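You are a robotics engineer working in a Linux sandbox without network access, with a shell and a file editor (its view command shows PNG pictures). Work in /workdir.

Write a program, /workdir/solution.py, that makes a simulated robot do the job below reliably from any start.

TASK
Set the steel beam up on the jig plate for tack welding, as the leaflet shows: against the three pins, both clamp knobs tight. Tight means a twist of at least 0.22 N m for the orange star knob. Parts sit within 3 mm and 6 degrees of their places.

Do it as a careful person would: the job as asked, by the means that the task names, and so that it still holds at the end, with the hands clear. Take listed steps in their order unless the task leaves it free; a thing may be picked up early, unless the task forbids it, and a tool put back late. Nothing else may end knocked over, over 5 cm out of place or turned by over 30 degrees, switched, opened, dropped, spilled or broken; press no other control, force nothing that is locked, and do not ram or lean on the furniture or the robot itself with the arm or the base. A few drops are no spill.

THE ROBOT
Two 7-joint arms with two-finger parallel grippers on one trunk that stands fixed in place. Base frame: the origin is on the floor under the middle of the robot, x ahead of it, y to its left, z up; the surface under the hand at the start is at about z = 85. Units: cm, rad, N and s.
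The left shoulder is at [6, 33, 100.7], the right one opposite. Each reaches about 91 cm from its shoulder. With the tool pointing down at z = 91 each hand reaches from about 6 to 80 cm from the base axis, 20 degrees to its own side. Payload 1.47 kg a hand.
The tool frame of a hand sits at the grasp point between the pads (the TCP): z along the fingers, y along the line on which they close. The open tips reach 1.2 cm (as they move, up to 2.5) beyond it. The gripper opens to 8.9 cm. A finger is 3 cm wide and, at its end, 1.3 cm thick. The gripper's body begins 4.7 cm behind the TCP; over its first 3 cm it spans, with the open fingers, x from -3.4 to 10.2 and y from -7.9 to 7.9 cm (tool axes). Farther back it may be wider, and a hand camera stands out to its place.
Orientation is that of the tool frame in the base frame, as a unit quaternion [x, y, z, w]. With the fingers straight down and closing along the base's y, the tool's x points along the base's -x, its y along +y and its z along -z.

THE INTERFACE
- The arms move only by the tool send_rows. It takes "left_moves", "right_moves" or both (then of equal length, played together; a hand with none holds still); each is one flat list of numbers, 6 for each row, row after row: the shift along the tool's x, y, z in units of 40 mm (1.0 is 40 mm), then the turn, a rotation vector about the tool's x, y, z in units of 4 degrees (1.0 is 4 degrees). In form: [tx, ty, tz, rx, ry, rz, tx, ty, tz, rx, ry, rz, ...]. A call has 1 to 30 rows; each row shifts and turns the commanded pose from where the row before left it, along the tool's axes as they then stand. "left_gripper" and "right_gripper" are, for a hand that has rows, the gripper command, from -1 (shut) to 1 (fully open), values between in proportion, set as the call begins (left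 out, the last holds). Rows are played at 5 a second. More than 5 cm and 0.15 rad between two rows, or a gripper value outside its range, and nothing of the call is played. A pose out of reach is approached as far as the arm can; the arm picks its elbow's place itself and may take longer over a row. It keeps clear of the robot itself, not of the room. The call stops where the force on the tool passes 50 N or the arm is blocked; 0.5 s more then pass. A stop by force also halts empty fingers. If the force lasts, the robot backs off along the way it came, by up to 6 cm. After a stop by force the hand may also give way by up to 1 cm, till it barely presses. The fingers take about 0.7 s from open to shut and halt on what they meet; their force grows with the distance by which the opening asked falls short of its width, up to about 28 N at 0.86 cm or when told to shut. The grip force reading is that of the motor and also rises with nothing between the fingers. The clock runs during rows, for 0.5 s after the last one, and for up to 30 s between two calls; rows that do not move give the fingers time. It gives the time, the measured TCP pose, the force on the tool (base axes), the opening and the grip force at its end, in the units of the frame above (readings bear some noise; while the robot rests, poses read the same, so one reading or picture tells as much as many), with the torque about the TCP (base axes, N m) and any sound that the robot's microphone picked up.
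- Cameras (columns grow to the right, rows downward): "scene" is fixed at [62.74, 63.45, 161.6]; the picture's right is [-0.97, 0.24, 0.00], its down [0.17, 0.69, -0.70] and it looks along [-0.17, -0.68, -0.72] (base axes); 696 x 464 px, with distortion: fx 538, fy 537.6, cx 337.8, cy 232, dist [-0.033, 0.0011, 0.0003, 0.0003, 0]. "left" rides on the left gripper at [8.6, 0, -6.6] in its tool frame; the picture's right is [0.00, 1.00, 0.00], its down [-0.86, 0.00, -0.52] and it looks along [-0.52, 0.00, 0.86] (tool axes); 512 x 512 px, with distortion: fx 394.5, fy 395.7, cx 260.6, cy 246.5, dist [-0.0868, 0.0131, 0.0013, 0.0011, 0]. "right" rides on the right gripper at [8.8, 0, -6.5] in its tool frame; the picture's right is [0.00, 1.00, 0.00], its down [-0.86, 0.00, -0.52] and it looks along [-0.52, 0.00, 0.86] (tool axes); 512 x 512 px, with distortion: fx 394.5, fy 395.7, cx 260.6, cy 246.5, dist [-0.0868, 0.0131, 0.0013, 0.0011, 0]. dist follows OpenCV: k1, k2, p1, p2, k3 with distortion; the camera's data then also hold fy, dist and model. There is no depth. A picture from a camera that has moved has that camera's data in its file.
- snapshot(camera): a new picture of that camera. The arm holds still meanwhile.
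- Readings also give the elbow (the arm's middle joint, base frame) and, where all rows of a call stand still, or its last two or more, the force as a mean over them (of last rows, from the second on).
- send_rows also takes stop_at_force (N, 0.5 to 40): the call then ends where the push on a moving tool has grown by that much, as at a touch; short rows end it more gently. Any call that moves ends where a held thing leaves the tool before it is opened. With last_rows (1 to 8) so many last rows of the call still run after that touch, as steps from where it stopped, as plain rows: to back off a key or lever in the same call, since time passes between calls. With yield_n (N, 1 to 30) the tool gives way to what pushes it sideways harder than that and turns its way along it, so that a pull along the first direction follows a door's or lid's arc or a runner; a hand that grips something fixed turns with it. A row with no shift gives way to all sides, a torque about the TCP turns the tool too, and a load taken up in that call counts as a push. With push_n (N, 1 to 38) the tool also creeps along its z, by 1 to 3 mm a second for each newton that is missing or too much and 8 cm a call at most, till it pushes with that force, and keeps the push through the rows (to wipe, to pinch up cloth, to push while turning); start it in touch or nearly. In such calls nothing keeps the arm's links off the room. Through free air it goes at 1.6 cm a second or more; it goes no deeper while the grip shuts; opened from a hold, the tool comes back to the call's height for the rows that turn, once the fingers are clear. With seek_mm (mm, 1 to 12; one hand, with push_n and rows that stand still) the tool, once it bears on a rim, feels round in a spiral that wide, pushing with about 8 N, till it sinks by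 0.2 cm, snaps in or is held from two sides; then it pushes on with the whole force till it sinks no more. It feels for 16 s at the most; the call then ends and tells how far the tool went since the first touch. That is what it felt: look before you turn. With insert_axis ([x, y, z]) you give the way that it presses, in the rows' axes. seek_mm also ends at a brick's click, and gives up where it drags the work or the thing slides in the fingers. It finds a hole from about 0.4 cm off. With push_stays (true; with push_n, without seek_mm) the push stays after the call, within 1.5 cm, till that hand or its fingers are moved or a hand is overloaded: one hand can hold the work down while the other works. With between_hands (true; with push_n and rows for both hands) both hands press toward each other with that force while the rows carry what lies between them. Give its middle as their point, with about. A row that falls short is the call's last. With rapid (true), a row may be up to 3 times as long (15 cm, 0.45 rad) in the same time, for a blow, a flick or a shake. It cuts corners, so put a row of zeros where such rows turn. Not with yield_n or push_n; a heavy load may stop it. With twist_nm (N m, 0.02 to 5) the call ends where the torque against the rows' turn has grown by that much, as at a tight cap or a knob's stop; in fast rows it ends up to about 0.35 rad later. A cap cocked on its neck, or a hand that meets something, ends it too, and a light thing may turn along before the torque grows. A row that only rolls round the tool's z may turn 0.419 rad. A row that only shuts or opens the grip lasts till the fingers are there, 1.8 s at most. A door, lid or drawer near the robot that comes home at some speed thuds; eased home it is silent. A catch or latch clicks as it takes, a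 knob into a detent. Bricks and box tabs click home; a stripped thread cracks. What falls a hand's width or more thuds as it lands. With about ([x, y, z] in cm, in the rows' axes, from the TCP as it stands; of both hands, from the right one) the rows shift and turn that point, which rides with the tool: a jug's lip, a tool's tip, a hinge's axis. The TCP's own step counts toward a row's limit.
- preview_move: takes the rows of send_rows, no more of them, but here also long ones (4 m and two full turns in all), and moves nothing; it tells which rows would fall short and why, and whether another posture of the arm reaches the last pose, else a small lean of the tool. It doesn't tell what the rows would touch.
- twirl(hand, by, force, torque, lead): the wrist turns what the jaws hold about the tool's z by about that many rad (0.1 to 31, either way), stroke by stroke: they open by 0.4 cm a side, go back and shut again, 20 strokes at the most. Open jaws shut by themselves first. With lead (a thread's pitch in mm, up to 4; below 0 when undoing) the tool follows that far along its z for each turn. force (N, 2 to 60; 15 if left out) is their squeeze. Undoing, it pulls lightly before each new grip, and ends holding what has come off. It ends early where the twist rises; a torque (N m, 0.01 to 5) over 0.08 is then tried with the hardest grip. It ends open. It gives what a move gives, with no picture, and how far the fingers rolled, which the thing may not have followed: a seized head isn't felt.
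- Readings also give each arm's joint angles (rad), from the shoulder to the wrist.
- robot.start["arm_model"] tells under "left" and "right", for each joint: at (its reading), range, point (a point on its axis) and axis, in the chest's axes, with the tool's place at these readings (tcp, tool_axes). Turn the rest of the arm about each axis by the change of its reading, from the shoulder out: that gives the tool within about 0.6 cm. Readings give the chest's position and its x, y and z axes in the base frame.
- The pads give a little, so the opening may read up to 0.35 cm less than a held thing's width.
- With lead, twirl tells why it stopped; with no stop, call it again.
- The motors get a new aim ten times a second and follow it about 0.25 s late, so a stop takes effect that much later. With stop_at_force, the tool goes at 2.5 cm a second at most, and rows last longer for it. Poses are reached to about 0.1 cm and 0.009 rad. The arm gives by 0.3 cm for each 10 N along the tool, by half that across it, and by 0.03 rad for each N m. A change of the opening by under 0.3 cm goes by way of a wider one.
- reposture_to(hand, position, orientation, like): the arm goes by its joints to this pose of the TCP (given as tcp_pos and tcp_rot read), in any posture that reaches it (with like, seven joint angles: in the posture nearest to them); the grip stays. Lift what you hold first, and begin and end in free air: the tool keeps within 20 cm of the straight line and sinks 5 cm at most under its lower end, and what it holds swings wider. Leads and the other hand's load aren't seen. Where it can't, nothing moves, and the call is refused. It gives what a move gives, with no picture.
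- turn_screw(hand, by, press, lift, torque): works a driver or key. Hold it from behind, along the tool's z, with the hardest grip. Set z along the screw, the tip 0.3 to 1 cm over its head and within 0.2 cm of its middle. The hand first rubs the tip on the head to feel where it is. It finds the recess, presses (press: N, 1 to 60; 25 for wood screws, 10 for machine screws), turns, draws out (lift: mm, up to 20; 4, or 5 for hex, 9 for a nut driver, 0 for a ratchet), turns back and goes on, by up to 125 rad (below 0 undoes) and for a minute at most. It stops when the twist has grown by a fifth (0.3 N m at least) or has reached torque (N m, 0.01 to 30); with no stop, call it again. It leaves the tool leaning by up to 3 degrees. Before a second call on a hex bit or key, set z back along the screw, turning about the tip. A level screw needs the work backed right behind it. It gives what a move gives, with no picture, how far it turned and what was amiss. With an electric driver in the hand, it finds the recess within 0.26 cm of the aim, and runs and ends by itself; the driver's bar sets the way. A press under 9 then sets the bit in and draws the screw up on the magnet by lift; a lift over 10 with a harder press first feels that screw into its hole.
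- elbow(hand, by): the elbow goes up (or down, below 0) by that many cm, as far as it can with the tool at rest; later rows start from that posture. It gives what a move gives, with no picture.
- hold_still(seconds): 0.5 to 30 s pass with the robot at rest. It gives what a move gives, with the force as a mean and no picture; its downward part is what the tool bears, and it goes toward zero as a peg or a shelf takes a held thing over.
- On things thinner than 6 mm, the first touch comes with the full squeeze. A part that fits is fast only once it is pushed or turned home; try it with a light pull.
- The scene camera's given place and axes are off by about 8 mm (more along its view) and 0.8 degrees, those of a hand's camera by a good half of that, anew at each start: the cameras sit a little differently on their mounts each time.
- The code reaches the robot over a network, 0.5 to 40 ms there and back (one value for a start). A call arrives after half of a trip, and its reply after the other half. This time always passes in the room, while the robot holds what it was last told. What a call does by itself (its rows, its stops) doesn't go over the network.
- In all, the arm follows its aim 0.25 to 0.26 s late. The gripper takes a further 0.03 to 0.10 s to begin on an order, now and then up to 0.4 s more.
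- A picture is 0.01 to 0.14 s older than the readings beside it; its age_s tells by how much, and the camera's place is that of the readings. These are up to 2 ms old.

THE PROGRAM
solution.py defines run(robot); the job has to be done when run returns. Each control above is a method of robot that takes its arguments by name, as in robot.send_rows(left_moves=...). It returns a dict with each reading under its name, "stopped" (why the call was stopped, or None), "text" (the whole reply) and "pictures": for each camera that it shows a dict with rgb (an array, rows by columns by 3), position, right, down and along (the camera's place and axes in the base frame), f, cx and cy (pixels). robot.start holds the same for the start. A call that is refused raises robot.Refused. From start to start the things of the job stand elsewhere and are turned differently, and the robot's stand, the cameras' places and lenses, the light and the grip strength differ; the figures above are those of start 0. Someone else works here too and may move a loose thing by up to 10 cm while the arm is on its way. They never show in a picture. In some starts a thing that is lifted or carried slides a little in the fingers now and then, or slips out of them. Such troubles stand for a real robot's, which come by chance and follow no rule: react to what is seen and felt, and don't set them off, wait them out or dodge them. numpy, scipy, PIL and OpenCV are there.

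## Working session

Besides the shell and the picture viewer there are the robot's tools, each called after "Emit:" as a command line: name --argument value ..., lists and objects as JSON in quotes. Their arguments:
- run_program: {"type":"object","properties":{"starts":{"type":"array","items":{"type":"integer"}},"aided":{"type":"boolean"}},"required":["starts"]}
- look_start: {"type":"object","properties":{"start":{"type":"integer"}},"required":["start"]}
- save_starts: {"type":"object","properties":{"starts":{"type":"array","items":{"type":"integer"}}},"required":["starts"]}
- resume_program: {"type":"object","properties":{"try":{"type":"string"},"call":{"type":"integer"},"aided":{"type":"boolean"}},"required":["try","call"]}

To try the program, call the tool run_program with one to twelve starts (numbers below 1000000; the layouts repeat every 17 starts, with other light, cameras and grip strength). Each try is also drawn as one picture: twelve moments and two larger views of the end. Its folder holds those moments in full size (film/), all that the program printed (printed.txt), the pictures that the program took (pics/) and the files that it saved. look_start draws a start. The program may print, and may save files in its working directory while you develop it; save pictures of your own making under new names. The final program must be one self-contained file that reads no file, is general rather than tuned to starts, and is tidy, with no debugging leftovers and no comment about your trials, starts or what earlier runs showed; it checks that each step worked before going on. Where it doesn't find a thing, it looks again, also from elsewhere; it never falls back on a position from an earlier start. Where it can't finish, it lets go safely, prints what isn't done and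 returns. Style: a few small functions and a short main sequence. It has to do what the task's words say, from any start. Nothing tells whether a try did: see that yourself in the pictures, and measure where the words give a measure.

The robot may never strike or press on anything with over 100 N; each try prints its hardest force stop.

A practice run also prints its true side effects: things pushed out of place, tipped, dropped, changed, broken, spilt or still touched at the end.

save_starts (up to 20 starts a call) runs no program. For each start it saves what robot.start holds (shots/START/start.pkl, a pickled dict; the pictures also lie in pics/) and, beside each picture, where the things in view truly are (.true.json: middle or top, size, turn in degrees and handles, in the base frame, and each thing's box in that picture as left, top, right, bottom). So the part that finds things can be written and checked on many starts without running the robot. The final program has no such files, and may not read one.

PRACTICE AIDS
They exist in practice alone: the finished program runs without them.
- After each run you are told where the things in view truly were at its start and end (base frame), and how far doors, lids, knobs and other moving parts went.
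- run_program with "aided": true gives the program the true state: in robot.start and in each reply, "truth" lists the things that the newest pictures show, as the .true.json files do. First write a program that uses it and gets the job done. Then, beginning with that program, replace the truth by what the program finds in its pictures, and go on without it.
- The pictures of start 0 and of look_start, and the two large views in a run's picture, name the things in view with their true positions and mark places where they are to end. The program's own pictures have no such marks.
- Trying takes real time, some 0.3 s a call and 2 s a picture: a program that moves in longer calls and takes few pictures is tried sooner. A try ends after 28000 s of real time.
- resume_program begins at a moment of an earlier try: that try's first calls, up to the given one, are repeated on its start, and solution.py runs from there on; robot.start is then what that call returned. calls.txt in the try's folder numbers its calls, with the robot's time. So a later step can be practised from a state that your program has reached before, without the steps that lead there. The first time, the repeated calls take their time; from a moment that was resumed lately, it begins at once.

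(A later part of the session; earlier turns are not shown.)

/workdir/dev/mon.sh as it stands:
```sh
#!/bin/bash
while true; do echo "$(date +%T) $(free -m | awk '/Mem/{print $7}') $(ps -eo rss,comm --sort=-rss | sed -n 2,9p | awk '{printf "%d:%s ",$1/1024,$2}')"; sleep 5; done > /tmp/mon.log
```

Emit:
run_program --starts '[89,93,87,91,92,98]'

```text
start 89: the program ran to its end; ended at 887 s after 308 calls; force stops 0; side effects: none; picture: runs/024_start89/film.png
truly, at the start (base frame, cm): jig plate middle [74.2, 3.5, 87.8], turned -135.0 degrees; black locating pin middle [52.3, -2.1, 87.8], turned -135.0 degrees; black locating pin middle [48.4, -6.1, 87.8], turned -135.0 degrees; black locating pin middle [44.4, -10.0, 87.8], turned -135.0 degrees; wide flange middle [62.9, -22.6, 88.2], turned -135.0 degrees; notched web middle [58.1, -17.8, 88.2], turned -135.0 degrees; blued gusset middle [53.0, -31.8, 87.6], turned -45.0 degrees; blued gusset middle [49.5, -35.3, 87.6], turned -45.0 degrees; narrow flange middle [54.7, -14.3, 88.2], turned -135.0 degrees; silver heel post middle [56.2, -6.0, 87.7], turned -135.0 degrees; gold clamp strap middle [44.9, -23.7, 88.2], turned -135.0 degrees; silver heel post middle [52.3, -10.0, 87.7], turned -135.0 degrees; gold clamp strap middle [41.4, -27.2, 88.2], turned -135.0 degrees; orange star knob middle [39.5, -15.4, 88.3], turned -135.0 degrees; orange star knob middle [34.7, -20.2, 88.3], turned -135.0 degrees; jig parts board middle [51.3, -19.4, 86.7], turned -135.0 degrees
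truly, at the end (base frame, cm): jig plate middle [69.8, 7.6, 87.8], turned -139.0 degrees; black locating pin middle [78.6, 5.1, 87.7], turned -64.0 degrees; black locating pin middle [71.0, -1.4, 87.7], turned -127.0 degrees; black locating pin middle [79.1, 12.2, 87.7], turned -79.0 degrees; wide flange middle [72.2, 5.0, 87.2], turned -139.0 degrees; notched web middle [72.2, 5.0, 89.7], turned -139.0 degrees; blued gusset middle [77.8, 9.9, 89.7], turned -49.0 degrees; blued gusset middle [66.6, 0.1, 89.7], turned -48.0 degrees; narrow flange middle [72.1, 5.0, 92.2], turned -138.0 degrees; silver heel post middle [68.8, 16.5, 87.6], turned -109.0 degrees; gold clamp strap middle [71.5, 13.4, 88.7], turned -139.0 degrees; silver heel post middle [61.2, 10.0, 87.6], turned -108.0 degrees; gold clamp strap middle [63.9, 6.9, 88.7], turned -139.0 degrees; orange star knob middle [72.0, 12.7, 91.2], turned 66.0 degrees; orange star knob middle [64.4, 6.2, 91.2], turned 66.0 degrees
truly, parts that move: teaching monitor turns from -8 (shut) to 3 (open) degrees: 0 at the start, 0 to 0 on the way, 0 at the end
The beam is set up against the pins and both knobs are tight.
end t 887.30 calls 308 real 1476.26 cpu 120.87

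start 93: the program ran to its end; ended at 3335 s after 1059 calls; force stops 0; side effects: jig knob0 on the floor; picture: runs/024_start93/film.png
truly, at the start (base frame, cm): jig plate middle [77.8, 14.2, 87.8], turned -135.0 degrees; black locating pin middle [55.9, 8.5, 87.8], turned -135.0 degrees; black locating pin middle [51.9, 4.5, 87.8], turned -135.0 degrees; black locating pin middle [47.9, 0.6, 87.8], turned -135.0 degrees; wide flange middle [66.5, -12.0, 88.2], turned -135.0 degrees; notched web middle [61.7, -7.2, 88.2], turned -135.0 degrees; blued gusset middle [56.6, -21.2, 87.6], turned -45.0 degrees; blued gusset middle [53.0, -24.7, 87.6], turned -45.0 degrees; narrow flange middle [58.2, -3.7, 88.2], turned -135.0 degrees; silver heel post middle [59.7, 4.6, 87.7], turned -135.0 degrees; gold clamp strap middle [48.5, -13.1, 88.2], turned -135.0 degrees; silver heel post middle [55.8, 0.6, 87.7], turned -135.0 degrees; gold clamp strap middle [44.9, -16.6, 88.2], turned -135.0 degrees; orange star knob middle [43.0, -4.8, 88.3], turned -135.0 degrees; orange star knob middle [37.3, -8.4, 88.3], turned -129.0 degrees; jig parts board middle [54.8, -8.8, 86.7], turned -135.0 degrees
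truly, at the end (base frame, cm): jig plate middle [72.7, 19.7, 87.8], turned -135.0 degrees; black locating pin middle [81.5, 17.9, 87.7], turned -79.0 degrees; black locating pin middle [74.4, 10.8, 87.7], turned -124.0 degrees; black locating pin middle [81.5, 25.0, 87.7], turned -90.0 degrees; wide flange middle [75.2, 17.2, 87.2], turned 45.0 degrees; notched web middle [75.2, 17.3, 89.7], turned -135.0 degrees; blued gusset middle [80.4, 22.5, 89.7], turned -45.0 degrees; blued gusset middle [69.9, 12.0, 89.7], turned -45.0 degrees; narrow flange middle [58.2, -3.7, 88.2], turned -135.0 degrees; silver heel post middle [70.9, 28.5, 87.6], turned -106.0 degrees; gold clamp strap middle [73.8, 25.6, 88.7], turned -135.0 degrees; silver heel post middle [63.8, 21.5, 87.6], turned -118.0 degrees; gold clamp strap middle [66.8, 18.6, 88.7], turned -135.0 degrees; orange star knob middle [-40.0, 58.9, 1.7], turned -30.0 degrees
truly, parts that move: teaching monitor turns from -8 (shut) to 3 (open) degrees: 0 at the start, 0 to 0 on the way, 0 at the end
Trying again: the heel post slipped from the fingers.
Trying again: the fingers met something beside the heel post.
Trying again: the fingers met something beside the heel post.
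Trying again: the star knob does not get tight.
Trying again: not to be seen: star knob.
Trying again: not to be seen: star knob.
end t 3335.30 calls 1059 real 5008.40 cpu 1626.84

start 87: the program ran to its end; ended at 899 s after 309 calls; force stops 1, the hardest at 55 N; side effects: none; picture: runs/024_start87/film.png
truly, at the start (base frame, cm): jig plate middle [77.8, 21.2, 87.8], turned -135.0 degrees; black locating pin middle [55.9, 15.6, 87.8], turned -135.0 degrees; black locating pin middle [51.9, 11.6, 87.8], turned -135.0 degrees; black locating pin middle [47.9, 7.6, 87.8], turned -135.0 degrees; wide flange middle [66.5, -4.9, 88.2], turned -135.0 degrees; notched web middle [61.7, -0.1, 88.2], turned -135.0 degrees; blued gusset middle [56.6, -14.1, 87.6], turned -45.0 degrees; blued gusset middle [53.0, -17.7, 87.6], turned -45.0 degrees; narrow flange middle [58.2, 3.3, 88.2], turned -135.0 degrees; silver heel post middle [59.7, 11.7, 87.7], turned -135.0 degrees; gold clamp strap middle [48.5, -6.0, 88.2], turned -135.0 degrees; silver heel post middle [55.8, 7.7, 87.7], turned -135.0 degrees; gold clamp strap middle [44.9, -9.6, 88.2], turned -135.0 degrees; orange star knob middle [44.5, 4.1, 88.3], turned -135.0 degrees; orange star knob middle [38.2, -2.5, 88.3], turned -135.0 degrees; jig parts board middle [54.8, -1.8, 86.7], turned -135.0 degrees
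truly, at the end (base frame, cm): jig plate middle [73.1, 24.5, 87.8], turned -133.0 degrees; black locating pin middle [82.0, 23.1, 87.8], turned -77.0 degrees; black locating pin middle [75.2, 15.8, 87.8], turned -121.0 degrees; black locating pin middle [81.7, 30.2, 87.6], turned -30.0 degrees; wide flange middle [75.7, 22.2, 87.2], turned -133.0 degrees; notched web middle [75.7, 22.2, 89.7], turned -133.0 degrees; blued gusset middle [80.7, 27.7, 89.7], turned -42.0 degrees; blued gusset middle [70.7, 16.8, 89.8], turned -43.0 degrees; narrow flange middle [75.7, 22.3, 92.2], turned -132.0 degrees; silver heel post middle [70.9, 33.3, 87.5], turned -119.0 degrees; gold clamp strap middle [73.9, 30.5, 88.6], turned -133.0 degrees; silver heel post middle [64.1, 25.9, 87.6], turned -119.0 degrees; gold clamp strap middle [67.2, 23.1, 88.7], turned -133.0 degrees; orange star knob middle [74.6, 29.9, 91.1], turned 64.0 degrees; orange star knob middle [67.8, 22.6, 91.2], turned 70.0 degrees
truly, parts that move: teaching monitor turns from -8 (shut) to 3 (open) degrees: 0 at the start, 0 to 0 on the way, 0 at the end
The beam is set up against the pins and both knobs are tight.
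end t 898.80 calls 309 real 1494.40 cpu 139.72

start 91: the program ran to its end; ended at 960 s after 319 calls; force stops 0; side effects: none; picture: runs/024_start91/film.png
truly, at the start (base frame, cm): jig plate middle [73.9, 14.1, 87.8], turned 59.0 degrees; black locating pin middle [52.3, 5.0, 87.8], turned -135.0 degrees; black locating pin middle [48.4, 1.0, 87.8], turned -135.0 degrees; black locating pin middle [44.4, -3.0, 87.8], turned -135.0 degrees; wide flange middle [62.9, -15.5, 88.2], turned -135.0 degrees; notched web middle [58.1, -10.7, 88.2], turned -135.0 degrees; blued gusset middle [53.0, -24.7, 87.6], turned -45.0 degrees; blued gusset middle [49.5, -28.3, 87.6], turned -45.0 degrees; narrow flange middle [54.7, -7.3, 88.2], turned -135.0 degrees; silver heel post middle [56.2, 1.1, 87.7], turned -135.0 degrees; gold clamp strap middle [44.9, -16.6, 88.2], turned -135.0 degrees; silver heel post middle [52.3, -2.9, 87.7], turned -135.0 degrees; gold clamp strap middle [41.4, -20.2, 88.2], turned -135.0 degrees; orange star knob middle [39.7, -6.8, 88.3], turned 27.0 degrees; orange star knob middle [32.8, -14.1, 88.3], turned 172.0 degrees; jig parts board middle [51.3, -12.4, 86.7], turned -135.0 degrees
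truly, at the end (base frame, cm): jig plate middle [67.8, 16.8, 87.8], turned 53.0 degrees; black locating pin middle [58.8, 17.4, 87.7], turned -129.0 degrees; black locating pin middle [64.9, 25.3, 87.7], turned -116.0 degrees; black locating pin middle [59.8, 10.3, 87.7], turned -114.0 degrees; wide flange middle [65.0, 18.8, 87.2], turned -127.0 degrees; notched web middle [65.0, 18.8, 89.7], turned -127.0 degrees; blued gusset middle [60.6, 12.9, 89.7], turned -37.0 degrees; blued gusset middle [69.5, 24.7, 89.7], turned -37.0 degrees; narrow flange middle [65.0, 18.8, 92.2], turned -127.0 degrees; silver heel post middle [70.8, 8.3, 87.6], turned -127.0 degrees; gold clamp strap middle [67.6, 10.6, 88.7], turned 53.0 degrees; silver heel post middle [76.8, 16.2, 87.6], turned -97.0 degrees; gold clamp strap middle [73.5, 18.7, 88.7], turned 54.0 degrees; orange star knob middle [66.8, 11.3, 91.2], turned 162.0 degrees; orange star knob middle [72.8, 19.2, 91.2], turned -47.0 degrees
truly, parts that move: teaching monitor turns from -8 (shut) to 3 (open) degrees: 0 at the start, 0 to 0 on the way, 0 at the end
The beam is set up against the pins and both knobs are tight.
end t 959.80 calls 319 real 1574.74 cpu 149.43

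start 92: the program ran to its end; ended at 864 s after 298 calls; force stops 0; side effects: none; picture: runs/024_start92/film.png
truly, at the start (base frame, cm): jig plate middle [72.3, 33.9, 87.8], turned 39.0 degrees; black locating pin middle [52.3, 26.2, 87.8], turned -135.0 degrees; black locating pin middle [48.4, 22.2, 87.8], turned -135.0 degrees; black locating pin middle [44.4, 18.3, 87.8], turned -135.0 degrees; wide flange middle [62.9, 5.7, 88.2], turned -135.0 degrees; notched web middle [58.1, 10.5, 88.2], turned -135.0 degrees; blued gusset middle [53.0, -3.5, 87.6], turned -45.0 degrees; blued gusset middle [49.5, -7.1, 87.6], turned -45.0 degrees; narrow flange middle [54.7, 13.9, 88.2], turned -135.0 degrees; silver heel post middle [56.2, 22.3, 87.7], turned -135.0 degrees; gold clamp strap middle [44.9, 4.6, 88.2], turned -135.0 degrees; silver heel post middle [52.3, 18.3, 87.7], turned -135.0 degrees; gold clamp strap middle [39.4, 0.6, 87.8], turned 41.0 degrees; orange star knob middle [39.5, 12.9, 88.3], turned -135.0 degrees; orange star knob middle [34.6, 8.1, 88.3], turned -135.0 degrees; jig parts board middle [51.3, 8.8, 86.7], turned -135.0 degrees
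truly, at the end (base frame, cm): jig plate middle [69.5, 36.5, 87.8], turned 47.0 degrees; black locating pin middle [60.5, 38.0, 87.7], turned -122.0 degrees; black locating pin middle [67.3, 45.3, 87.7], turned -101.0 degrees; black locating pin middle [60.8, 30.9, 87.7], turned -120.0 degrees; wide flange middle [66.9, 38.9, 87.2], turned -133.0 degrees; notched web middle [66.9, 38.9, 89.7], turned -133.0 degrees; blued gusset middle [61.8, 33.4, 89.7], turned -44.0 degrees; blued gusset middle [71.9, 44.3, 89.7], turned -43.0 degrees; narrow flange middle [66.9, 38.9, 92.2], turned -132.0 degrees; silver heel post middle [71.6, 27.8, 87.6], turned -132.0 degrees; gold clamp strap middle [68.5, 30.6, 88.7], turned 47.0 degrees; silver heel post middle [78.4, 35.1, 87.6], turned -72.0 degrees; gold clamp strap middle [75.4, 37.9, 88.7], turned 47.0 degrees; orange star knob middle [67.9, 31.2, 91.2], turned 89.0 degrees; orange star knob middle [74.7, 38.5, 91.2], turned 42.0 degrees
truly, parts that move: teaching monitor turns from -8 (shut) to 3 (open) degrees: 0 at the start, 0 to 0 on the way, 0 at the end
The beam is set up against the pins and both knobs are tight.
end t 863.60 calls 298 real 1450.51 cpu 145.33

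start 98: the program ran to its end; ended at 1576 s after 529 calls; force stops 0; side effects: none; picture: runs/024_start98/film.png
truly, at the start (base frame, cm): jig plate middle [66.5, 31.9, 87.8], turned 132.0 degrees; black locating pin middle [48.8, 22.6, 87.8], turned -135.0 degrees; black locating pin middle [44.8, 18.7, 87.8], turned -135.0 degrees; black locating pin middle [40.9, 14.7, 87.8], turned -135.0 degrees; wide flange middle [59.4, 2.1, 88.2], turned -135.0 degrees; notched web middle [54.6, 6.9, 88.2], turned -135.0 degrees; blued gusset middle [49.5, -7.1, 87.6], turned -45.0 degrees; blued gusset middle [46.0, -10.6, 87.6], turned -45.0 degrees; narrow flange middle [51.1, 10.4, 88.2], turned -135.0 degrees; silver heel post middle [69.7, 11.9, 87.1], turned -85.0 degrees; gold clamp strap middle [41.4, 1.0, 88.2], turned -135.0 degrees; silver heel post middle [64.1, 14.4, 87.1], turned 147.0 degrees; gold clamp strap middle [37.9, -2.5, 88.2], turned -135.0 degrees; orange star knob middle [35.9, 9.3, 88.3], turned -135.0 degrees; orange star knob middle [31.1, 4.5, 88.3], turned -135.0 degrees; jig parts board middle [47.7, 5.3, 86.7], turned -135.0 degrees
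truly, at the end (base frame, cm): jig plate middle [66.5, 31.9, 87.8], turned 132.0 degrees; black locating pin middle [64.4, 23.1, 87.7], turned -138.0 degrees; black locating pin middle [57.6, 30.5, 87.7], turned -126.0 degrees; black locating pin middle [71.5, 22.8, 87.7], turned -124.0 degrees; wide flange middle [64.0, 29.5, 87.2], turned 133.0 degrees; notched web middle [64.1, 29.5, 89.7], turned 133.0 degrees; blued gusset middle [69.1, 24.1, 89.7], turned 42.0 degrees; blued gusset middle [59.0, 34.9, 89.7], turned 42.0 degrees; narrow flange middle [64.1, 29.5, 92.2], turned -47.0 degrees; silver heel post middle [68.7, 40.6, 87.6], turned -60.0 degrees; gold clamp strap middle [72.5, 30.5, 88.7], turned 133.0 degrees; silver heel post middle [75.4, 33.3, 87.6], turned 165.0 degrees; gold clamp strap middle [65.8, 37.9, 88.7], turned 133.0 degrees; orange star knob middle [71.8, 29.9, 91.2], turned 145.0 degrees; orange star knob middle [65.0, 37.3, 91.2], turned -146.0 degrees
truly, parts that move: teaching monitor turns from -8 (shut) to 3 (open) degrees: 0 at the start, 0 to 0 on the way, 0 at the end
Trying again: the web slipped from the fingers.
Trying again: the fingers did not close on the web.
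Trying again: the web slipped from the fingers.
Trying again: the web slipped from the fingers.
Trying again: the clamp strap slipped from the fingers.
The beam is set up against the pins and both knobs are tight.
end t 1576.20 calls 529 real 2592.67 cpu 487.64
```

```bash
cd /workdir/dev; pkill -f mon.sh; sort -k2 -n /tmp/mon.log | head -3; wc -l /tmp/mon.log; ./lg 024_start93 '=== step 11' 'not to be seen' 260 | grep -v '^verify\|^travel' | head -60
```

```text
=== step 11 star knob call 478 t 1285.50 cpu 464.45
plan star knob left 0.75 width 3.35 final [ 42.96  -4.82  89.91  -0.     0.   151.46] NoneType
#479 t1290.8 n13 {'g': 0.02} p[43.16, -4.95, 94.99] F[0.0, 0.2, -0.1] T[0.02, -0.01, 0.01] w4.52 e128 stops so far: 1
follow star knob [0.01 0.01 0.  ] -0.34 0.84
take star knob [0.01 0.01 0.  ] 0.84
#481 t1293.8 n10 {'stop_at_force': 8} p[42.62, -4.46, 90.02] F[0.1, -0.2, 0.1] T[0.02, -0.02, 0.01] w4.52 e128 stops so far: 1
#482 t1294.6 n1 {} p[42.96, -4.88, 89.92] F[-0.4, 0.1, 0.2] T[0.01, -0.02, 0.02] w4.52 e128 stops so far: 1
#483 t1295.8 n1 {'g': -1.0} p[42.96, -4.86, 89.91] F[0.9, 0.2, 0.2] T[0.02, -0.01, 0.0] w3.36 e128 stops so far: 1
gripped [ 0.07  0.02 -0.01] 3.36 [0.9 0.2 0.2] False
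#484 t1297.1 n4 {'stop_at_force': 25} p[43.05, -4.86, 91.89] F[0.6, -0.1, -0.4] T[-0.02, 0.01, -0.02] w3.36 e128 stops so far: 1
#485 t1303.4 n25 {} p[74.66, 24.82, 94.99] F[0.6, -0.3, 0.3] T[0.03, -0.03, 0.0] w3.36 e113 stops so far: 1
follow jig plate [0.03 0.04 0.  ] -0.12 0.64
follow wide flange [0.03 0.08 0.  ] -0.08 0.60
load [-0.08 -0.03  0.1 ] [-0.11 -0.15  0.54] px 1.70 0.28 0.69 14.81
#487 t1305.3 n1 {'stop_at_force': 7} p[74.44, 25.04, 94.32] F[0.4, -0.2, -1.2] T[0.03, 0.01, -0.02] w3.36 e114 stops so far: 1
#488 t1306.0 n1 {'stop_at_force': 7} p[74.55, 25.07, 93.98] F[0.0, 0.2, -0.6] T[-0.03, -0.01, -0.02] w3.36 e115 stops so far: 1
lined up [0.01 0.06 0.46] [ 0.19 -0.55  0.14] False
#489 t1307.3 n9 {'stop_at_force': 7} p[74.5, 24.98, 93.51] F[-0.8, -0.7, -3.8] T[0.02, -0.06, -0.03] w3.27 e115 stops so far: 1 | stopped in row 4 (left hand): touch
lower [-0.05 -0.03  0.69] [-0.8 -0.7 -3.8] True
#490 t1327.8 twirl n0 {'hand': 'left', 'by': 31, 'force': 25, 'torque': 0.35, 'lead': 1.25} p[74.56, 25.25, 93.7] F[-0.5, 0.2, 0.6] T[0.02, -0.01, 0.03] w0.02 e114 heard: thud | stops so far: 1 | fingers rolled: 3.14 | strokes: 2 | stopped: the grip shut on no
#491 t1329.9 twirl n0 {'hand': 'left', 'by': 31, 'force': 25, 'torque': 0.35, 'lead': 1.25} p[74.56, 25.25, 93.7] F[0.2, -0.3, -0.2] T[0.01, -0.03, 0.01] w0.02 e114 stops so far: 1 | fingers rolled: 0.0 | strokes: 0 | stopped: the jaws are shut, and hold nothi
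#492 t1331.9 twirl n0 {'hand': 'left', 'by': 31, 'force': 25, 'torque': 0.35, 'lead': 1.25} p[74.56, 25.25, 93.7] F[1.0, 0.1, 0.3] T[0.03, -0.05, -0.01] w0.02 e114 stops so far: 1 | fingers rolled: 0.0 | strokes: 0 | stopped: the jaws are shut, and hold nothin
#493 t1334.0 twirl n0 {'hand': 'left', 'by': 31, 'force': 25, 'torque': 0.35, 'lead': 1.25} p[74.56, 25.25, 93.7] F[-0.2, 0.2, 0.4] T[-0.01, -0.02, -0.03] w0.02 e114 stops so far: 1 | fingers rolled: 0.0 | strokes: 0 | stopped: the jaws are shut, and hold noth
#494 t1336.0 twirl n0 {'hand': 'left', 'by': 31, 'force': 25, 'torque': 0.35, 'lead': 1.25} p[74.56, 25.25, 93.7] F[0.4, -0.4, -0.4] T[0.0, -0.04, 0.0] w0.02 e114 stops so far: 1 | fingers rolled: 0.0 | strokes: 0 | stopped: the jaws are shut, and hold nothing
#495 t1337.2 n1 {'g': 0.02} p[74.56, 25.25, 93.7] F[0.0, 0.1, -0.7] T[0.01, 0.0, 0.01] w4.54 e114 stops so far: 1
#496 t1338.5 n4 {} p[74.6, 25.19, 97.32] F[-0.3, -0.7, 0.3] T[-0.02, -0.01, -0.01] w4.54 e114 stops so far: 1
PRINT Trying again: the star knob does not get tight.
#497 t1339.5 n1 {'g': 0.28} p[74.6, 25.18, 97.27] F[-0.1, 0.8, -0.4] T[0.02, 0.02, -0.01] w5.72 e114 stops so far: 1
#498 t1340.4 n1 {'right_gripper': 0.05} p[25.95, -46.96, 114.47] F[0.0, -0.5, 0.2] T[0.02, -0.01, 0.03] w4.67 e126 stops so far: 1
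#499 t1342.1 n4 {} p[26.03, -47.01, 114.71] F[0.3, 1.4, -0.2] T[-0.01, -0.03, 0.0] w4.67 e126 stops so far: 1
#500 t1345.6 n10 {'g': 1.0} p[73.8, 24.55, 103.55] F[0.1, -0.5, 0.3] T[0.02, 0.0, 0.03] w8.91 e118 stops so far: 1
#502 t1351.3 n22 {'g': 1.0} p[72.04, 14.81, 103.6] F[-0.2, 0.3, 0.3] T[-0.01, 0.04, 0.02] w8.91 e116 stops so far: 1
relocate jig plate [72.68 19.64 86.89] -135.15 0.85
follow wide flange [ 0.02 -0.02  0.  ] 0.24 0.67
jig (( pin 0.77) ( pin 0.82) ( pin 0.74) (post 0.62) (ange 0.83) (web 0.67) (sset 0.52) (sset 0.63) (trap 0.59) (trap 0.65) (post 0.54)) ([-0.04  0.01  5.3 ])
#504 t1358.1 n14 {'g': 1.0} p[48.18, -16.26, 112.52] F[0.3, 0.2, -0.4] T[0.01, -0.01, 0.02] w8.91 e121 stops so far: 1
#506 t1363.9 n22 {'g': 1.0} p[61.05, -1.26, 112.37] F[0.2, -0.4, -1.2] T[0.0, -0.01, 0.01] w8.91 e121 stops so far: 1
relocate parts board [54.79 -8.87 86.99] -135.07 0.96
#508 t1369.3 n15 {'g': 1.0} p[71.28, 31.63, 105.22] F[1.1, 0.3, 0.0] T[0.03, 0.01, 0.0] w8.91 e118 stops so far: 1
#510 t1373.4 n14 {'g': 1.0} p[76.3, 29.22, 105.62] F[0.5, -0.5, 0.1] T[-0.02, -0.03, -0.01] w8.91 e117 stops so far: 1
#512 t1377.5 n14 {'g': 1.0} p[75.07, 20.78, 105.77] F[0.0, 0.5, 0.6] T[0.01, -0.01, -0.04] w8.91 e118 stops so far: 1
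#514 t1381.5 n14 {'g': 1.0} p[70.14, 19.79, 105.11] F[0.7, 0.2, 0.4] T[0.0, 0.0, 0.0] w8.91 e118 stops so far: 1
candidates star knob ((0.58 [58.92 12.34 85.47]) (0.55 [59.03 12.37 85.54]))
#516 t1408.8 n8 {'g': 1.0} p[58.76, 11.02, 95.29] F[1.1, -0.5, 0.4] T[-0.01, 0.01, 0.01] w8.91 e126 stops so far: 1
#518 t1413.2 n14 {'g': 1.0} p[60.01, 12.11, 95.34] F[0.6, 0.2, -0.3] T[0.01, 0.03, 0.0] w8.91 e126 stops so far: 1
#520 t1417.2 n14 {'g': 1.0} p[59.41, 13.51, 95.42] F[-0.7, 0.8, 0.6] T[-0.05, 0.02, 0.0] w8.91 e126 stops so far: 1
examine star knob [58.87 12.3  85.53] tilt 43.05 (0.17) True
#522 t1420.0 n4 {'g': 1.0} p[60.22, 12.48, 95.3] F[0.3, -0.2, -0.2] T[0.01, 0.0, 0.0] w8.91 e126 stops so far: 1
#524 t1424.0 n14 {'g': 1.0} p[60.69, 11.09, 95.18] F[-0.2, -0.6, -0.4] T[0.02, 0.01, 0.02] w8.91 e125 stops so far: 1
#526 t1428.0 n14 {'g': 1.0} p[59.41, 10.51, 95.45] F[-0.4, 0.7, -1.0] T[0.0, 0.03, -0.04] w8.91 e126 stops so far: 1
examine star knob [59.37 11.84 85.58] tilt 43.68 (0.19) True
#528 t1430.7 n4 {'g': 1.0} p[59.24, 10.83, 95.45] F[0.5, -1.1, -0.9] T[0.01, -0.04, -0.02] w8.91 e126 stops so far: 1
#530 t1434.9 n14 {'g': 1.0} p[60.32, 11.67, 95.32] F[-0.2, -0.8, 1.0] T[0.01, -0.02, -0.01] w8.91 e126 stops so far: 1
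#532 t1439.0 n14 {'g': 1.0} p[60.18, 12.98, 95.55] F[0.0, -0.3, 0.4] T[0.0, -0.01, 0.0] w8.91 e126 stops so far: 1
examine star knob [59.26 11.76 85.09] tilt 39.11 (0.13) True
#534 t1443.0 n11 {'g': 1.0} p[71.98, 30.47, 105.04] F[-0.9, 0.2, -0.2] T[0.0, -0.03, 0.01] w8.91 e117 stops so far: 1
#536 t1447.0 n14 {'g': 1.0} p[76.75, 28.75, 105.92] F[-0.9, -0.2, -0.6] T[0.03, -0.01, 0.02] w8.91 e117 stops so far: 1
#538 t1451.0 n14 {'g': 1.0} p[75.64, 19.83, 105.87] F[0.5, -0.7, -0.1] T[-0.01, 0.04, 0.02] w8.91 e118 stops so far: 1
#540 t1455.1 n14 {'g': 1.0} p[70.53, 19.04, 104.86] F[-0.5, -0.6, 0.3] T[-0.01, 0.01, 0.04] w8.91 e117 stops so far: 1
candidates star knob ((0.60 [59.85 11.33 85.45]) (0.51 [59.71 11.68 85.59]))sort: cannot read: /tmp/mon.log: No such file or directory
wc: /tmp/mon.log: No such file or directory
```

```bash
cd /workdir/dev; ./lg 024_start87 '^pull ' '=== step 0' 250 | grep -v '^verify\|^jig\|^travel\|^follow' | head -60; ./lg 024_start87 | grep '^confirm\|^final'; grep twirl ../runs/024_start89/log.txt | cut -c1-420;  grep twirl ../runs/023_start84/log.txt | cut -c1-420
```

```text
pull ((-5 -2.50) [-3.83  3.21  0.  ]) expect [74.99 24.17 86.9 ] -123.96
#36 t124.7 n14 {'g': -0.46} p[79.17, 26.57, 94.94] F[0.7, 0.5, -1.0] T[-0.02, 0.02, -0.04] w2.36 e112 
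#37 t127.1 n8 {'stop_at_force': 8} p[79.38, 26.46, 90.84] F[-0.3, -0.2, 0.0] T[-0.02, -0.01, 0.02] w2.36 e113 
#38 t130.3 n13 {} p[75.87, 27.87, 91.87] F[24.1, -22.7, 11.4] T[-0.52, -0.98, -0.51] w3.09 e119 
#39 t132.7 n6 {} p[74.61, 29.11, 92.33] F[5.7, -3.1, 0.0] T[-0.05, -0.14, -0.05] w2.51 e120 stops so far: 1 | stopped in row 6 (left hand): the arm was blocked (hand on something outside); the commanded pose is now the measured one
pulled [ 5.7 -3.1  0. ] [-4.77  2.65  1.49] [ 74.61  29.11  92.33  -4.06 -11.85 229.46]
#40 t133.7 n2 {} p[75.02, 28.93, 92.23] F[0.0, -0.7, -0.6] T[0.0, 0.01, 0.0] w2.37 e120 stops so far: 1
#41 t135.0 n4 {} p[74.9, 28.99, 97.12] F[-0.2, 0.1, -1.2] T[-0.01, -0.01, 0.03] w2.37 e121 stops so far: 1
#42 t137.6 n5 {'g': 1.0} p[77.09, 26.3, 103.51] F[0.7, -0.9, 0.5] T[0.04, -0.02, -0.01] w8.87 e116 stops so far: 1
#44 t143.2 n22 {'g': 1.0} p[75.44, 16.56, 103.61] F[0.4, 0.9, 0.4] T[0.04, -0.02, 0.0] w8.87 e117 stops so far: 1
relocate jig plate [77.85 21.11 86.9 ] -134.56 0.12
relocate jig plate [75.49 23.7  86.9 ] -126.98 0.97
pull ((-5 -2.50) [-2.5   4.33  0.  ]) expect [73.71 27.94 86.9 ] -119.50
#46 t154.7 n18 {'g': -0.46} p[76.45, 29.2, 94.91] F[-0.5, -0.2, 1.2] T[0.0, -0.01, -0.02] w2.38 e113 stops so far: 1
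#47 t157.1 n8 {'stop_at_force': 8} p[76.49, 29.13, 90.95] F[-0.3, -0.8, 0.3] T[-0.03, -0.02, 0.0] w2.38 e113 stops so far: 1
#48 t160.7 n13 {} p[74.48, 30.82, 91.29] F[28.6, -34.7, -2.9] T[-0.21, -0.13, -0.2] w3.17 e117 stops so far: 1
#49 t161.7 n8 {} p[74.34, 31.28, 91.47] F[-0.9, 0.4, 0.9] T[-0.09, -0.02, 0.01] w4.80 e118 stops so far: 2, the hardest at 55 N | stopped in row 3 (left hand): the force on the tool passed its limit at 55 N (the readings are from after the stop); the
pulled [-0.9  0.4  0.9] [-2.15  2.15  0.52] [ 74.34  31.28  91.47  -2.67  -4.07 208.76]
#50 t162.7 n2 {} p[74.76, 30.25, 91.29] F[-0.1, 0.0, 0.2] T[-0.01, 0.01, 0.01] w3.20 e117 stops so far: 2, the hardest at 55 N
#51 t164.0 n4 {} p[74.74, 30.26, 96.35] F[-0.3, -0.3, 0.1] T[0.04, 0.02, 0.01] w3.20 e117 stops so far: 2, the hardest at 55 N
#52 t167.2 n8 {'g': 1.0} p[75.67, 28.57, 103.7] F[-0.7, 0.0, -0.7] T[-0.02, 0.04, 0.01] w8.87 e116 stops so far: 2, the hardest at 55 N
#54 t172.8 n22 {'g': 1.0} p[74.17, 18.95, 103.4] F[0.1, 0.2, -0.3] T[0.01, 0.0, 0.0] w8.87 e117 stops so far: 2, the hardest at 55 N
relocate jig plate [75.69 23.98 86.9 ] -124.90 0.32
relocate jig plate [75.04 24.47 86.9 ] -124.77 0.97
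pull ((5 -2.50) [-2.3   1.93  0.  ]) expect [73.02 25.8  86.9 ] -131.48
#56 t184.0 n21 {'g': -0.46} p[70.18, 21.82, 94.82] F[1.4, 0.1, -0.2] T[-0.01, -0.02, -0.01] w2.37 e119 stops so far: 2, the hardest at 55 N
#57 t186.3 n8 {'stop_at_force': 8} p[70.2, 21.73, 90.93] F[-0.3, -0.1, 0.6] T[-0.03, -0.02, 0.0] w2.37 e119 stops so far: 2, the hardest at 55 N
#58 t189.2 n9 {} p[67.83, 22.66, 91.24] F[27.5, -20.2, -5.2] T[-0.2, -0.39, -0.07] w2.99 e122 stops so far: 2, the hardest at 55 N
#59 t191.1 n4 {} p[66.99, 23.1, 91.45] F[25.4, -30.5, -3.7] T[-0.42, -0.31, -0.24] w3.08 e123 stops so far: 2, the hardest at 55 N
#60 t192.2 n3 {} p[66.93, 23.59, 91.58] F[24.5, -39.9, -1.8] T[-0.55, -0.29, -0.14] w3.18 e123 stops so far: 2, the hardest at 55 N
pulled [ 24.5 -39.9  -1.8] [-3.27  1.86  0.65] [ 66.93  23.59  91.58  -2.28  -1.37 236.06]
#61 t194.4 n8 {} p[67.62, 23.19, 91.43] F[-0.1, -0.2, 0.1] T[0.03, 0.0, 0.04] w2.40 e122 stops so far: 2, the hardest at 55 N
#62 t195.7 n4 {} p[67.51, 23.34, 96.49] F[-1.0, -0.6, 0.3] T[0.02, 0.02, 0.0] w2.40 e122 stops so far: 2, the hardest at 55 N
#63 t198.6 n7 {'g': 1.0} p[75.45, 29.25, 103.41] F[0.0, 0.0, -0.2] T[0.0, 0.01, -0.03] w8.89 e116 stops so far: 2, the hardest at 55 N
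#65 t204.2 n22 {'g': 1.0} p[73.94, 19.6, 103.81] F[0.3, 0.9, 0.2] T[-0.01, 0.01, 0.01] w8.89 e117 stops so far: 2, the hardest at 55 N
relocate jig plate [75.12 24.42 86.9 ] -123.12 0.15
relocate jig plate [73.06 24.49 86.9 ] -132.65 0.86
=== step 0 locating pin call 66 t 204.20 cpu 80.60
confirm locating pin [-0.06  0.1   0.08] [ 1.12 -0.65 -0.  ] 0.86
confirm locating pin [0.01 0.05 0.11] [ 0.61 -0.69  0.  ] 0.83
confirm locating pin [-0.06  0.03  0.04] [ 0.58 -0.75  0.  ] 0.86
confirm wide flange [-0.01  0.    0.02] [ 0.45 -1.22 -0.06] 0.97
confirm web [-0.05  0.04 -0.01] [ 0.46 -0.76  0.33] 0.89
confirm gusset [-0.03  0.01 -0.01] [ 0.25 -0.29  0.81] 0.81
confirm gusset [0.03 0.01 0.  ] [ 0.83 -0.25  0.16] 0.82
confirm heel post [-0.01  0.04  0.02] [ 0.54 -0.28  0.  ] 0.78
confirm heel post [-0.02  0.06  0.07] [ 0.62 -0.25 -0.  ] 0.80
confirm clamp strap [ 0.02  0.12 -0.03] [0.9  0.33 0.06] 0.83
confirm clamp strap [0.   0.02 0.05] [ 0.71 -0.59 -0.  ] 0.72
confirm star knob [-0.06 -0.   -0.05] [ 1.92 -0.   17.53] 0.78
confirm star knob [-0.08 -0.1   0.09] [-1.07  3.52 20.46] 0.51
confirm narrow flange [-0.05 -0.04 -0.08] [ 0.34 -1.04  0.41] 0.89
final (0.79 0.83 0.59 0.67 0.69 0.81 0.50 0.83 0.47 0.55 0.51 0.73 0.53 0.56) 0.05
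      #261 t582.5 twirl n0 {'hand': 'left', 'by': 31, 'force': 25, 'torque': 0.35, 'lead': 1.25} p[71.97, 12.74, 93.14] F[0.4, -0.6, 0.1] T[0.01, 0.0, 0.0] w4.92 J[0.2, 1.0, 0.4, 0.7, -0.3, 1.5, -2.6] e114 stops so far: 1 | fingers rolled: 18.675 | strokes: 7
      #262 t646.4 twirl n0 {'hand': 'left', 'by': 31, 'force': 25, 'torque': 0.35, 'lead': 1.25} p[71.97, 12.68, 92.94] F[0.5, 0.2, -0.5] T[0.02, 0.0, -0.01] w4.92 J[0.1, 1.0, 0.4, 0.8, -0.3, 1.5, -2.8] e114 stops so far: 1 | fingers rolled: 15.882 | strokes: 6
      #263 t669.8 twirl n0 {'hand': 'left', 'by': 31, 'force': 25, 'torque': 0.35, 'lead': 1.25} p[72.01, 12.73, 93.02] F[-1.2, 0.1, 0.2] T[0.0, -0.01, 0.03] w4.92 J[0.3, 0.9, -0.1, 0.7, 0.1, 1.5, 0.4] e114 stops so far: 1 | fingers rolled: 0.646 | strokes: 2 | stopped: the twist at the wrist rose to the torque asked for
      #279 t760.6 twirl n0 {'hand': 'left', 'by': 31, 'force': 25, 'torque': 0.35, 'lead': 1.25} p[64.47, 6.19, 93.26] F[-0.1, -0.3, 1.0] T[0.03, 0.01, -0.02] w4.86 J[0.0, 0.7, 0.6, 1.2, -0.4, 1.3, -2.8] e120 stops so far: 1 | fingers rolled: 20.071 | strokes: 7
      #280 t831.4 twirl n0 {'hand': 'left', 'by': 31, 'force': 25, 'torque': 0.35, 'lead': 1.25} p[64.43, 6.21, 93.02] F[-0.5, 0.0, -0.1] T[-0.02, -0.02, 0.0] w4.86 J[0.2, 0.7, 0.4, 1.2, -0.2, 1.3, -1.4] e120 stops so far: 1 | fingers rolled: 14.853 | strokes: 7 | stopped: the twist at the wrist rose to the torque asked for
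      #231 t736.1 twirl n0 {'hand': 'left', 'by': 31, 'force': 25, 'torque': 0.35, 'lead': 1.25} p[72.4, 26.51, 93.28] F[-0.2, 0.1, 0.2] T[-0.02, 0.01, 0.03] w4.86 J[-0.1, 0.8, 0.4, 1.1, -0.3, 1.3, -2.7] e118 fingers rolled: 18.85 | strokes: 7
      #232 t798.6 twirl n0 {'hand': 'left', 'by': 31, 'force': 25, 'torque': 0.35, 'lead': 1.25} p[72.56, 26.5, 93.18] F[0.0, 0.4, -0.2] T[-0.03, 0.01, -0.02] w4.86 J[-0.2, 0.8, 0.5, 1.0, -0.3, 1.4, -2.8] e117 fingers rolled: 15.882 | strokes: 6
      #233 t823.2 twirl n0 {'hand': 'left', 'by': 31, 'force': 25, 'torque': 0.35, 'lead': 1.25} p[72.52, 26.57, 93.2] F[0.3, 0.1, -0.1] T[-0.02, 0.0, 0.03] w4.86 J[0.2, 0.8, -0.1, 1.0, 0.1, 1.3, 0.6] e118 fingers rolled: 0.471 | strokes: 2 | stopped: the twist at the wrist rose to the torque asked for
      #248 t935.8 twirl n0 {'hand': 'left', 'by': 31, 'force': 25, 'torque': 0.35, 'lead': 1.25} p[65.44, 19.52, 93.14] F[0.3, 0.1, 0.7] T[-0.05, 0.01, 0.04] w4.88 J[-0.2, 0.6, 0.6, 1.5, -0.3, 1.2, -2.9] e123 fingers rolled: 20.071 | strokes: 7
      #249 t1007.1 twirl n0 {'hand': 'left', 'by': 31, 'force': 25, 'torque': 0.35, 'lead': 1.25} p[65.43, 19.46, 93.01] F[-0.8, 0.4, -0.8] T[-0.03, -0.02, -0.01] w4.97 J[-0.0, 0.5, 0.4, 1.4, -0.2, 1.2, -1.7] e123 fingers rolled: 14.696 | strokes: 7 | stopped: the twist at the wrist rose to the torque asked for
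```

```bash
cd /workdir; ls; ls dev dev/src; wc -l dev/src/*; cat dev/build.py; cat dev/lg
```

```text
dev
pics
runs
shots
solution.py
start0
dev:
base.py
build.py
cal0.py
cal15.npy
cal15b.npy
devtail.py
drops.pkl
drops.py
e1.py
e2.py
e3.py
e4.py
force.py
geo.py
lg
loads.pkl
m1.py
m2.py
m3.py
mon.sh
ov.py
sheet.py
src
src_v1
src_v2
src_v3
src_v4
src_v5
sub.py
t1.py
t10.py
t11.py
t12.py
t13.py
t14.py
t15.py
t16.py
t17.py
t18.py
t19.py
t2.py
t20.py
t21.py
t22.py
t23.py
t24.py
t25.py
t26.py
t27.py
t28.py
t29.py
t3.py
t30.py
t31.py
t32.py
t33.py
t34.py
t35.py
t36.py
t37.py
t38.py
t39.py
t4.py
t40.py
t41.py
t42.py
t5.py
t6.py
t7.py
t8.py
t9.py
v.py
w15.pkl
x1.py
x2.py
x3.py
x4.py
x5.py
xlib.py

dev/src:
a_geometry.py
b_shapes.py
c_vision.py
d_arm.py
e_bench.py
f_grasps.py
g_handling.py
h_plate.py
i_job.py
  120 dev/src/a_geometry.py
  225 dev/src/b_shapes.py
  253 dev/src/c_vision.py
  162 dev/src/d_arm.py
  415 dev/src/e_bench.py
  263 dev/src/f_grasps.py
  179 dev/src/g_handling.py
  102 dev/src/h_plate.py
  295 dev/src/i_job.py
 2014 total
"""build.py final | build.py dev [stop=N] [resume=runs/NNN_startS:step]"""
import sys,glob,os,pickle,base64,re
os.chdir(os.path.dirname(os.path.abspath(__file__)))
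src='\n\n\n'.join(open(f).read().strip('\n') for f in sorted(glob.glob('src/*.py')))+'\n'
opt=dict(a.split('=') for a in sys.argv[2:])
if sys.argv[1]=='final':
    src=''.join(l for l in src.splitlines(True) if not l.rstrip().endswith('#dbg'))
else:
    src+=open('devtail.py').read()+'STOP = %s\nPATIENCE = %s\nCAP = %s\nSTATE = None\n'%(opt.get('stop',99),opt.get('patience',3),opt.get('cap',3000))
    if 'resume' in opt:
        run,step=opt['resume'].split(':'); run=glob.glob('../runs/'+run+'*')[0]; raw=open(f'{run}/state{int(step):02d}.pkl','rb').read()
        st=pickle.load(open('../shots/0/start.pkl','rb')); st={k:st[k] for k in ('chest position','arm_model')}
        src+='STATE = pickle.loads(base64.b64decode(%r))\nSTATE_START = %r\n'%(base64.b64encode(raw),st); print(run,'call',pickle.loads(raw)['calls'])
    if 'extra' in opt: src+=open(opt['extra']).read()
compile(src,'solution.py','exec'); open('../solution.py','w').write(src); print(len(src.splitlines()),'lines')
#!/bin/bash
# lg run from to : log with calls ; lg run : notes only
f=$(ls /workdir/runs/$1*/log.txt)
if [ -z "$2" ]; then grep -v '^      #\|^travel\|^follow\|^found' $f | cut -c1-200; else sed -n "/$2/,/${3:-^end t}/p" $f | grep -v ' snapshot ' | sed 's/ J\[[^]]*\]//; s/send_rows //; s/^ *//; s/\(\.[0-9][0-9]\)[0-9][0-9]*/\1/g; s/left_gripper/g/' | cut -c1-${4:-220}; fi
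```

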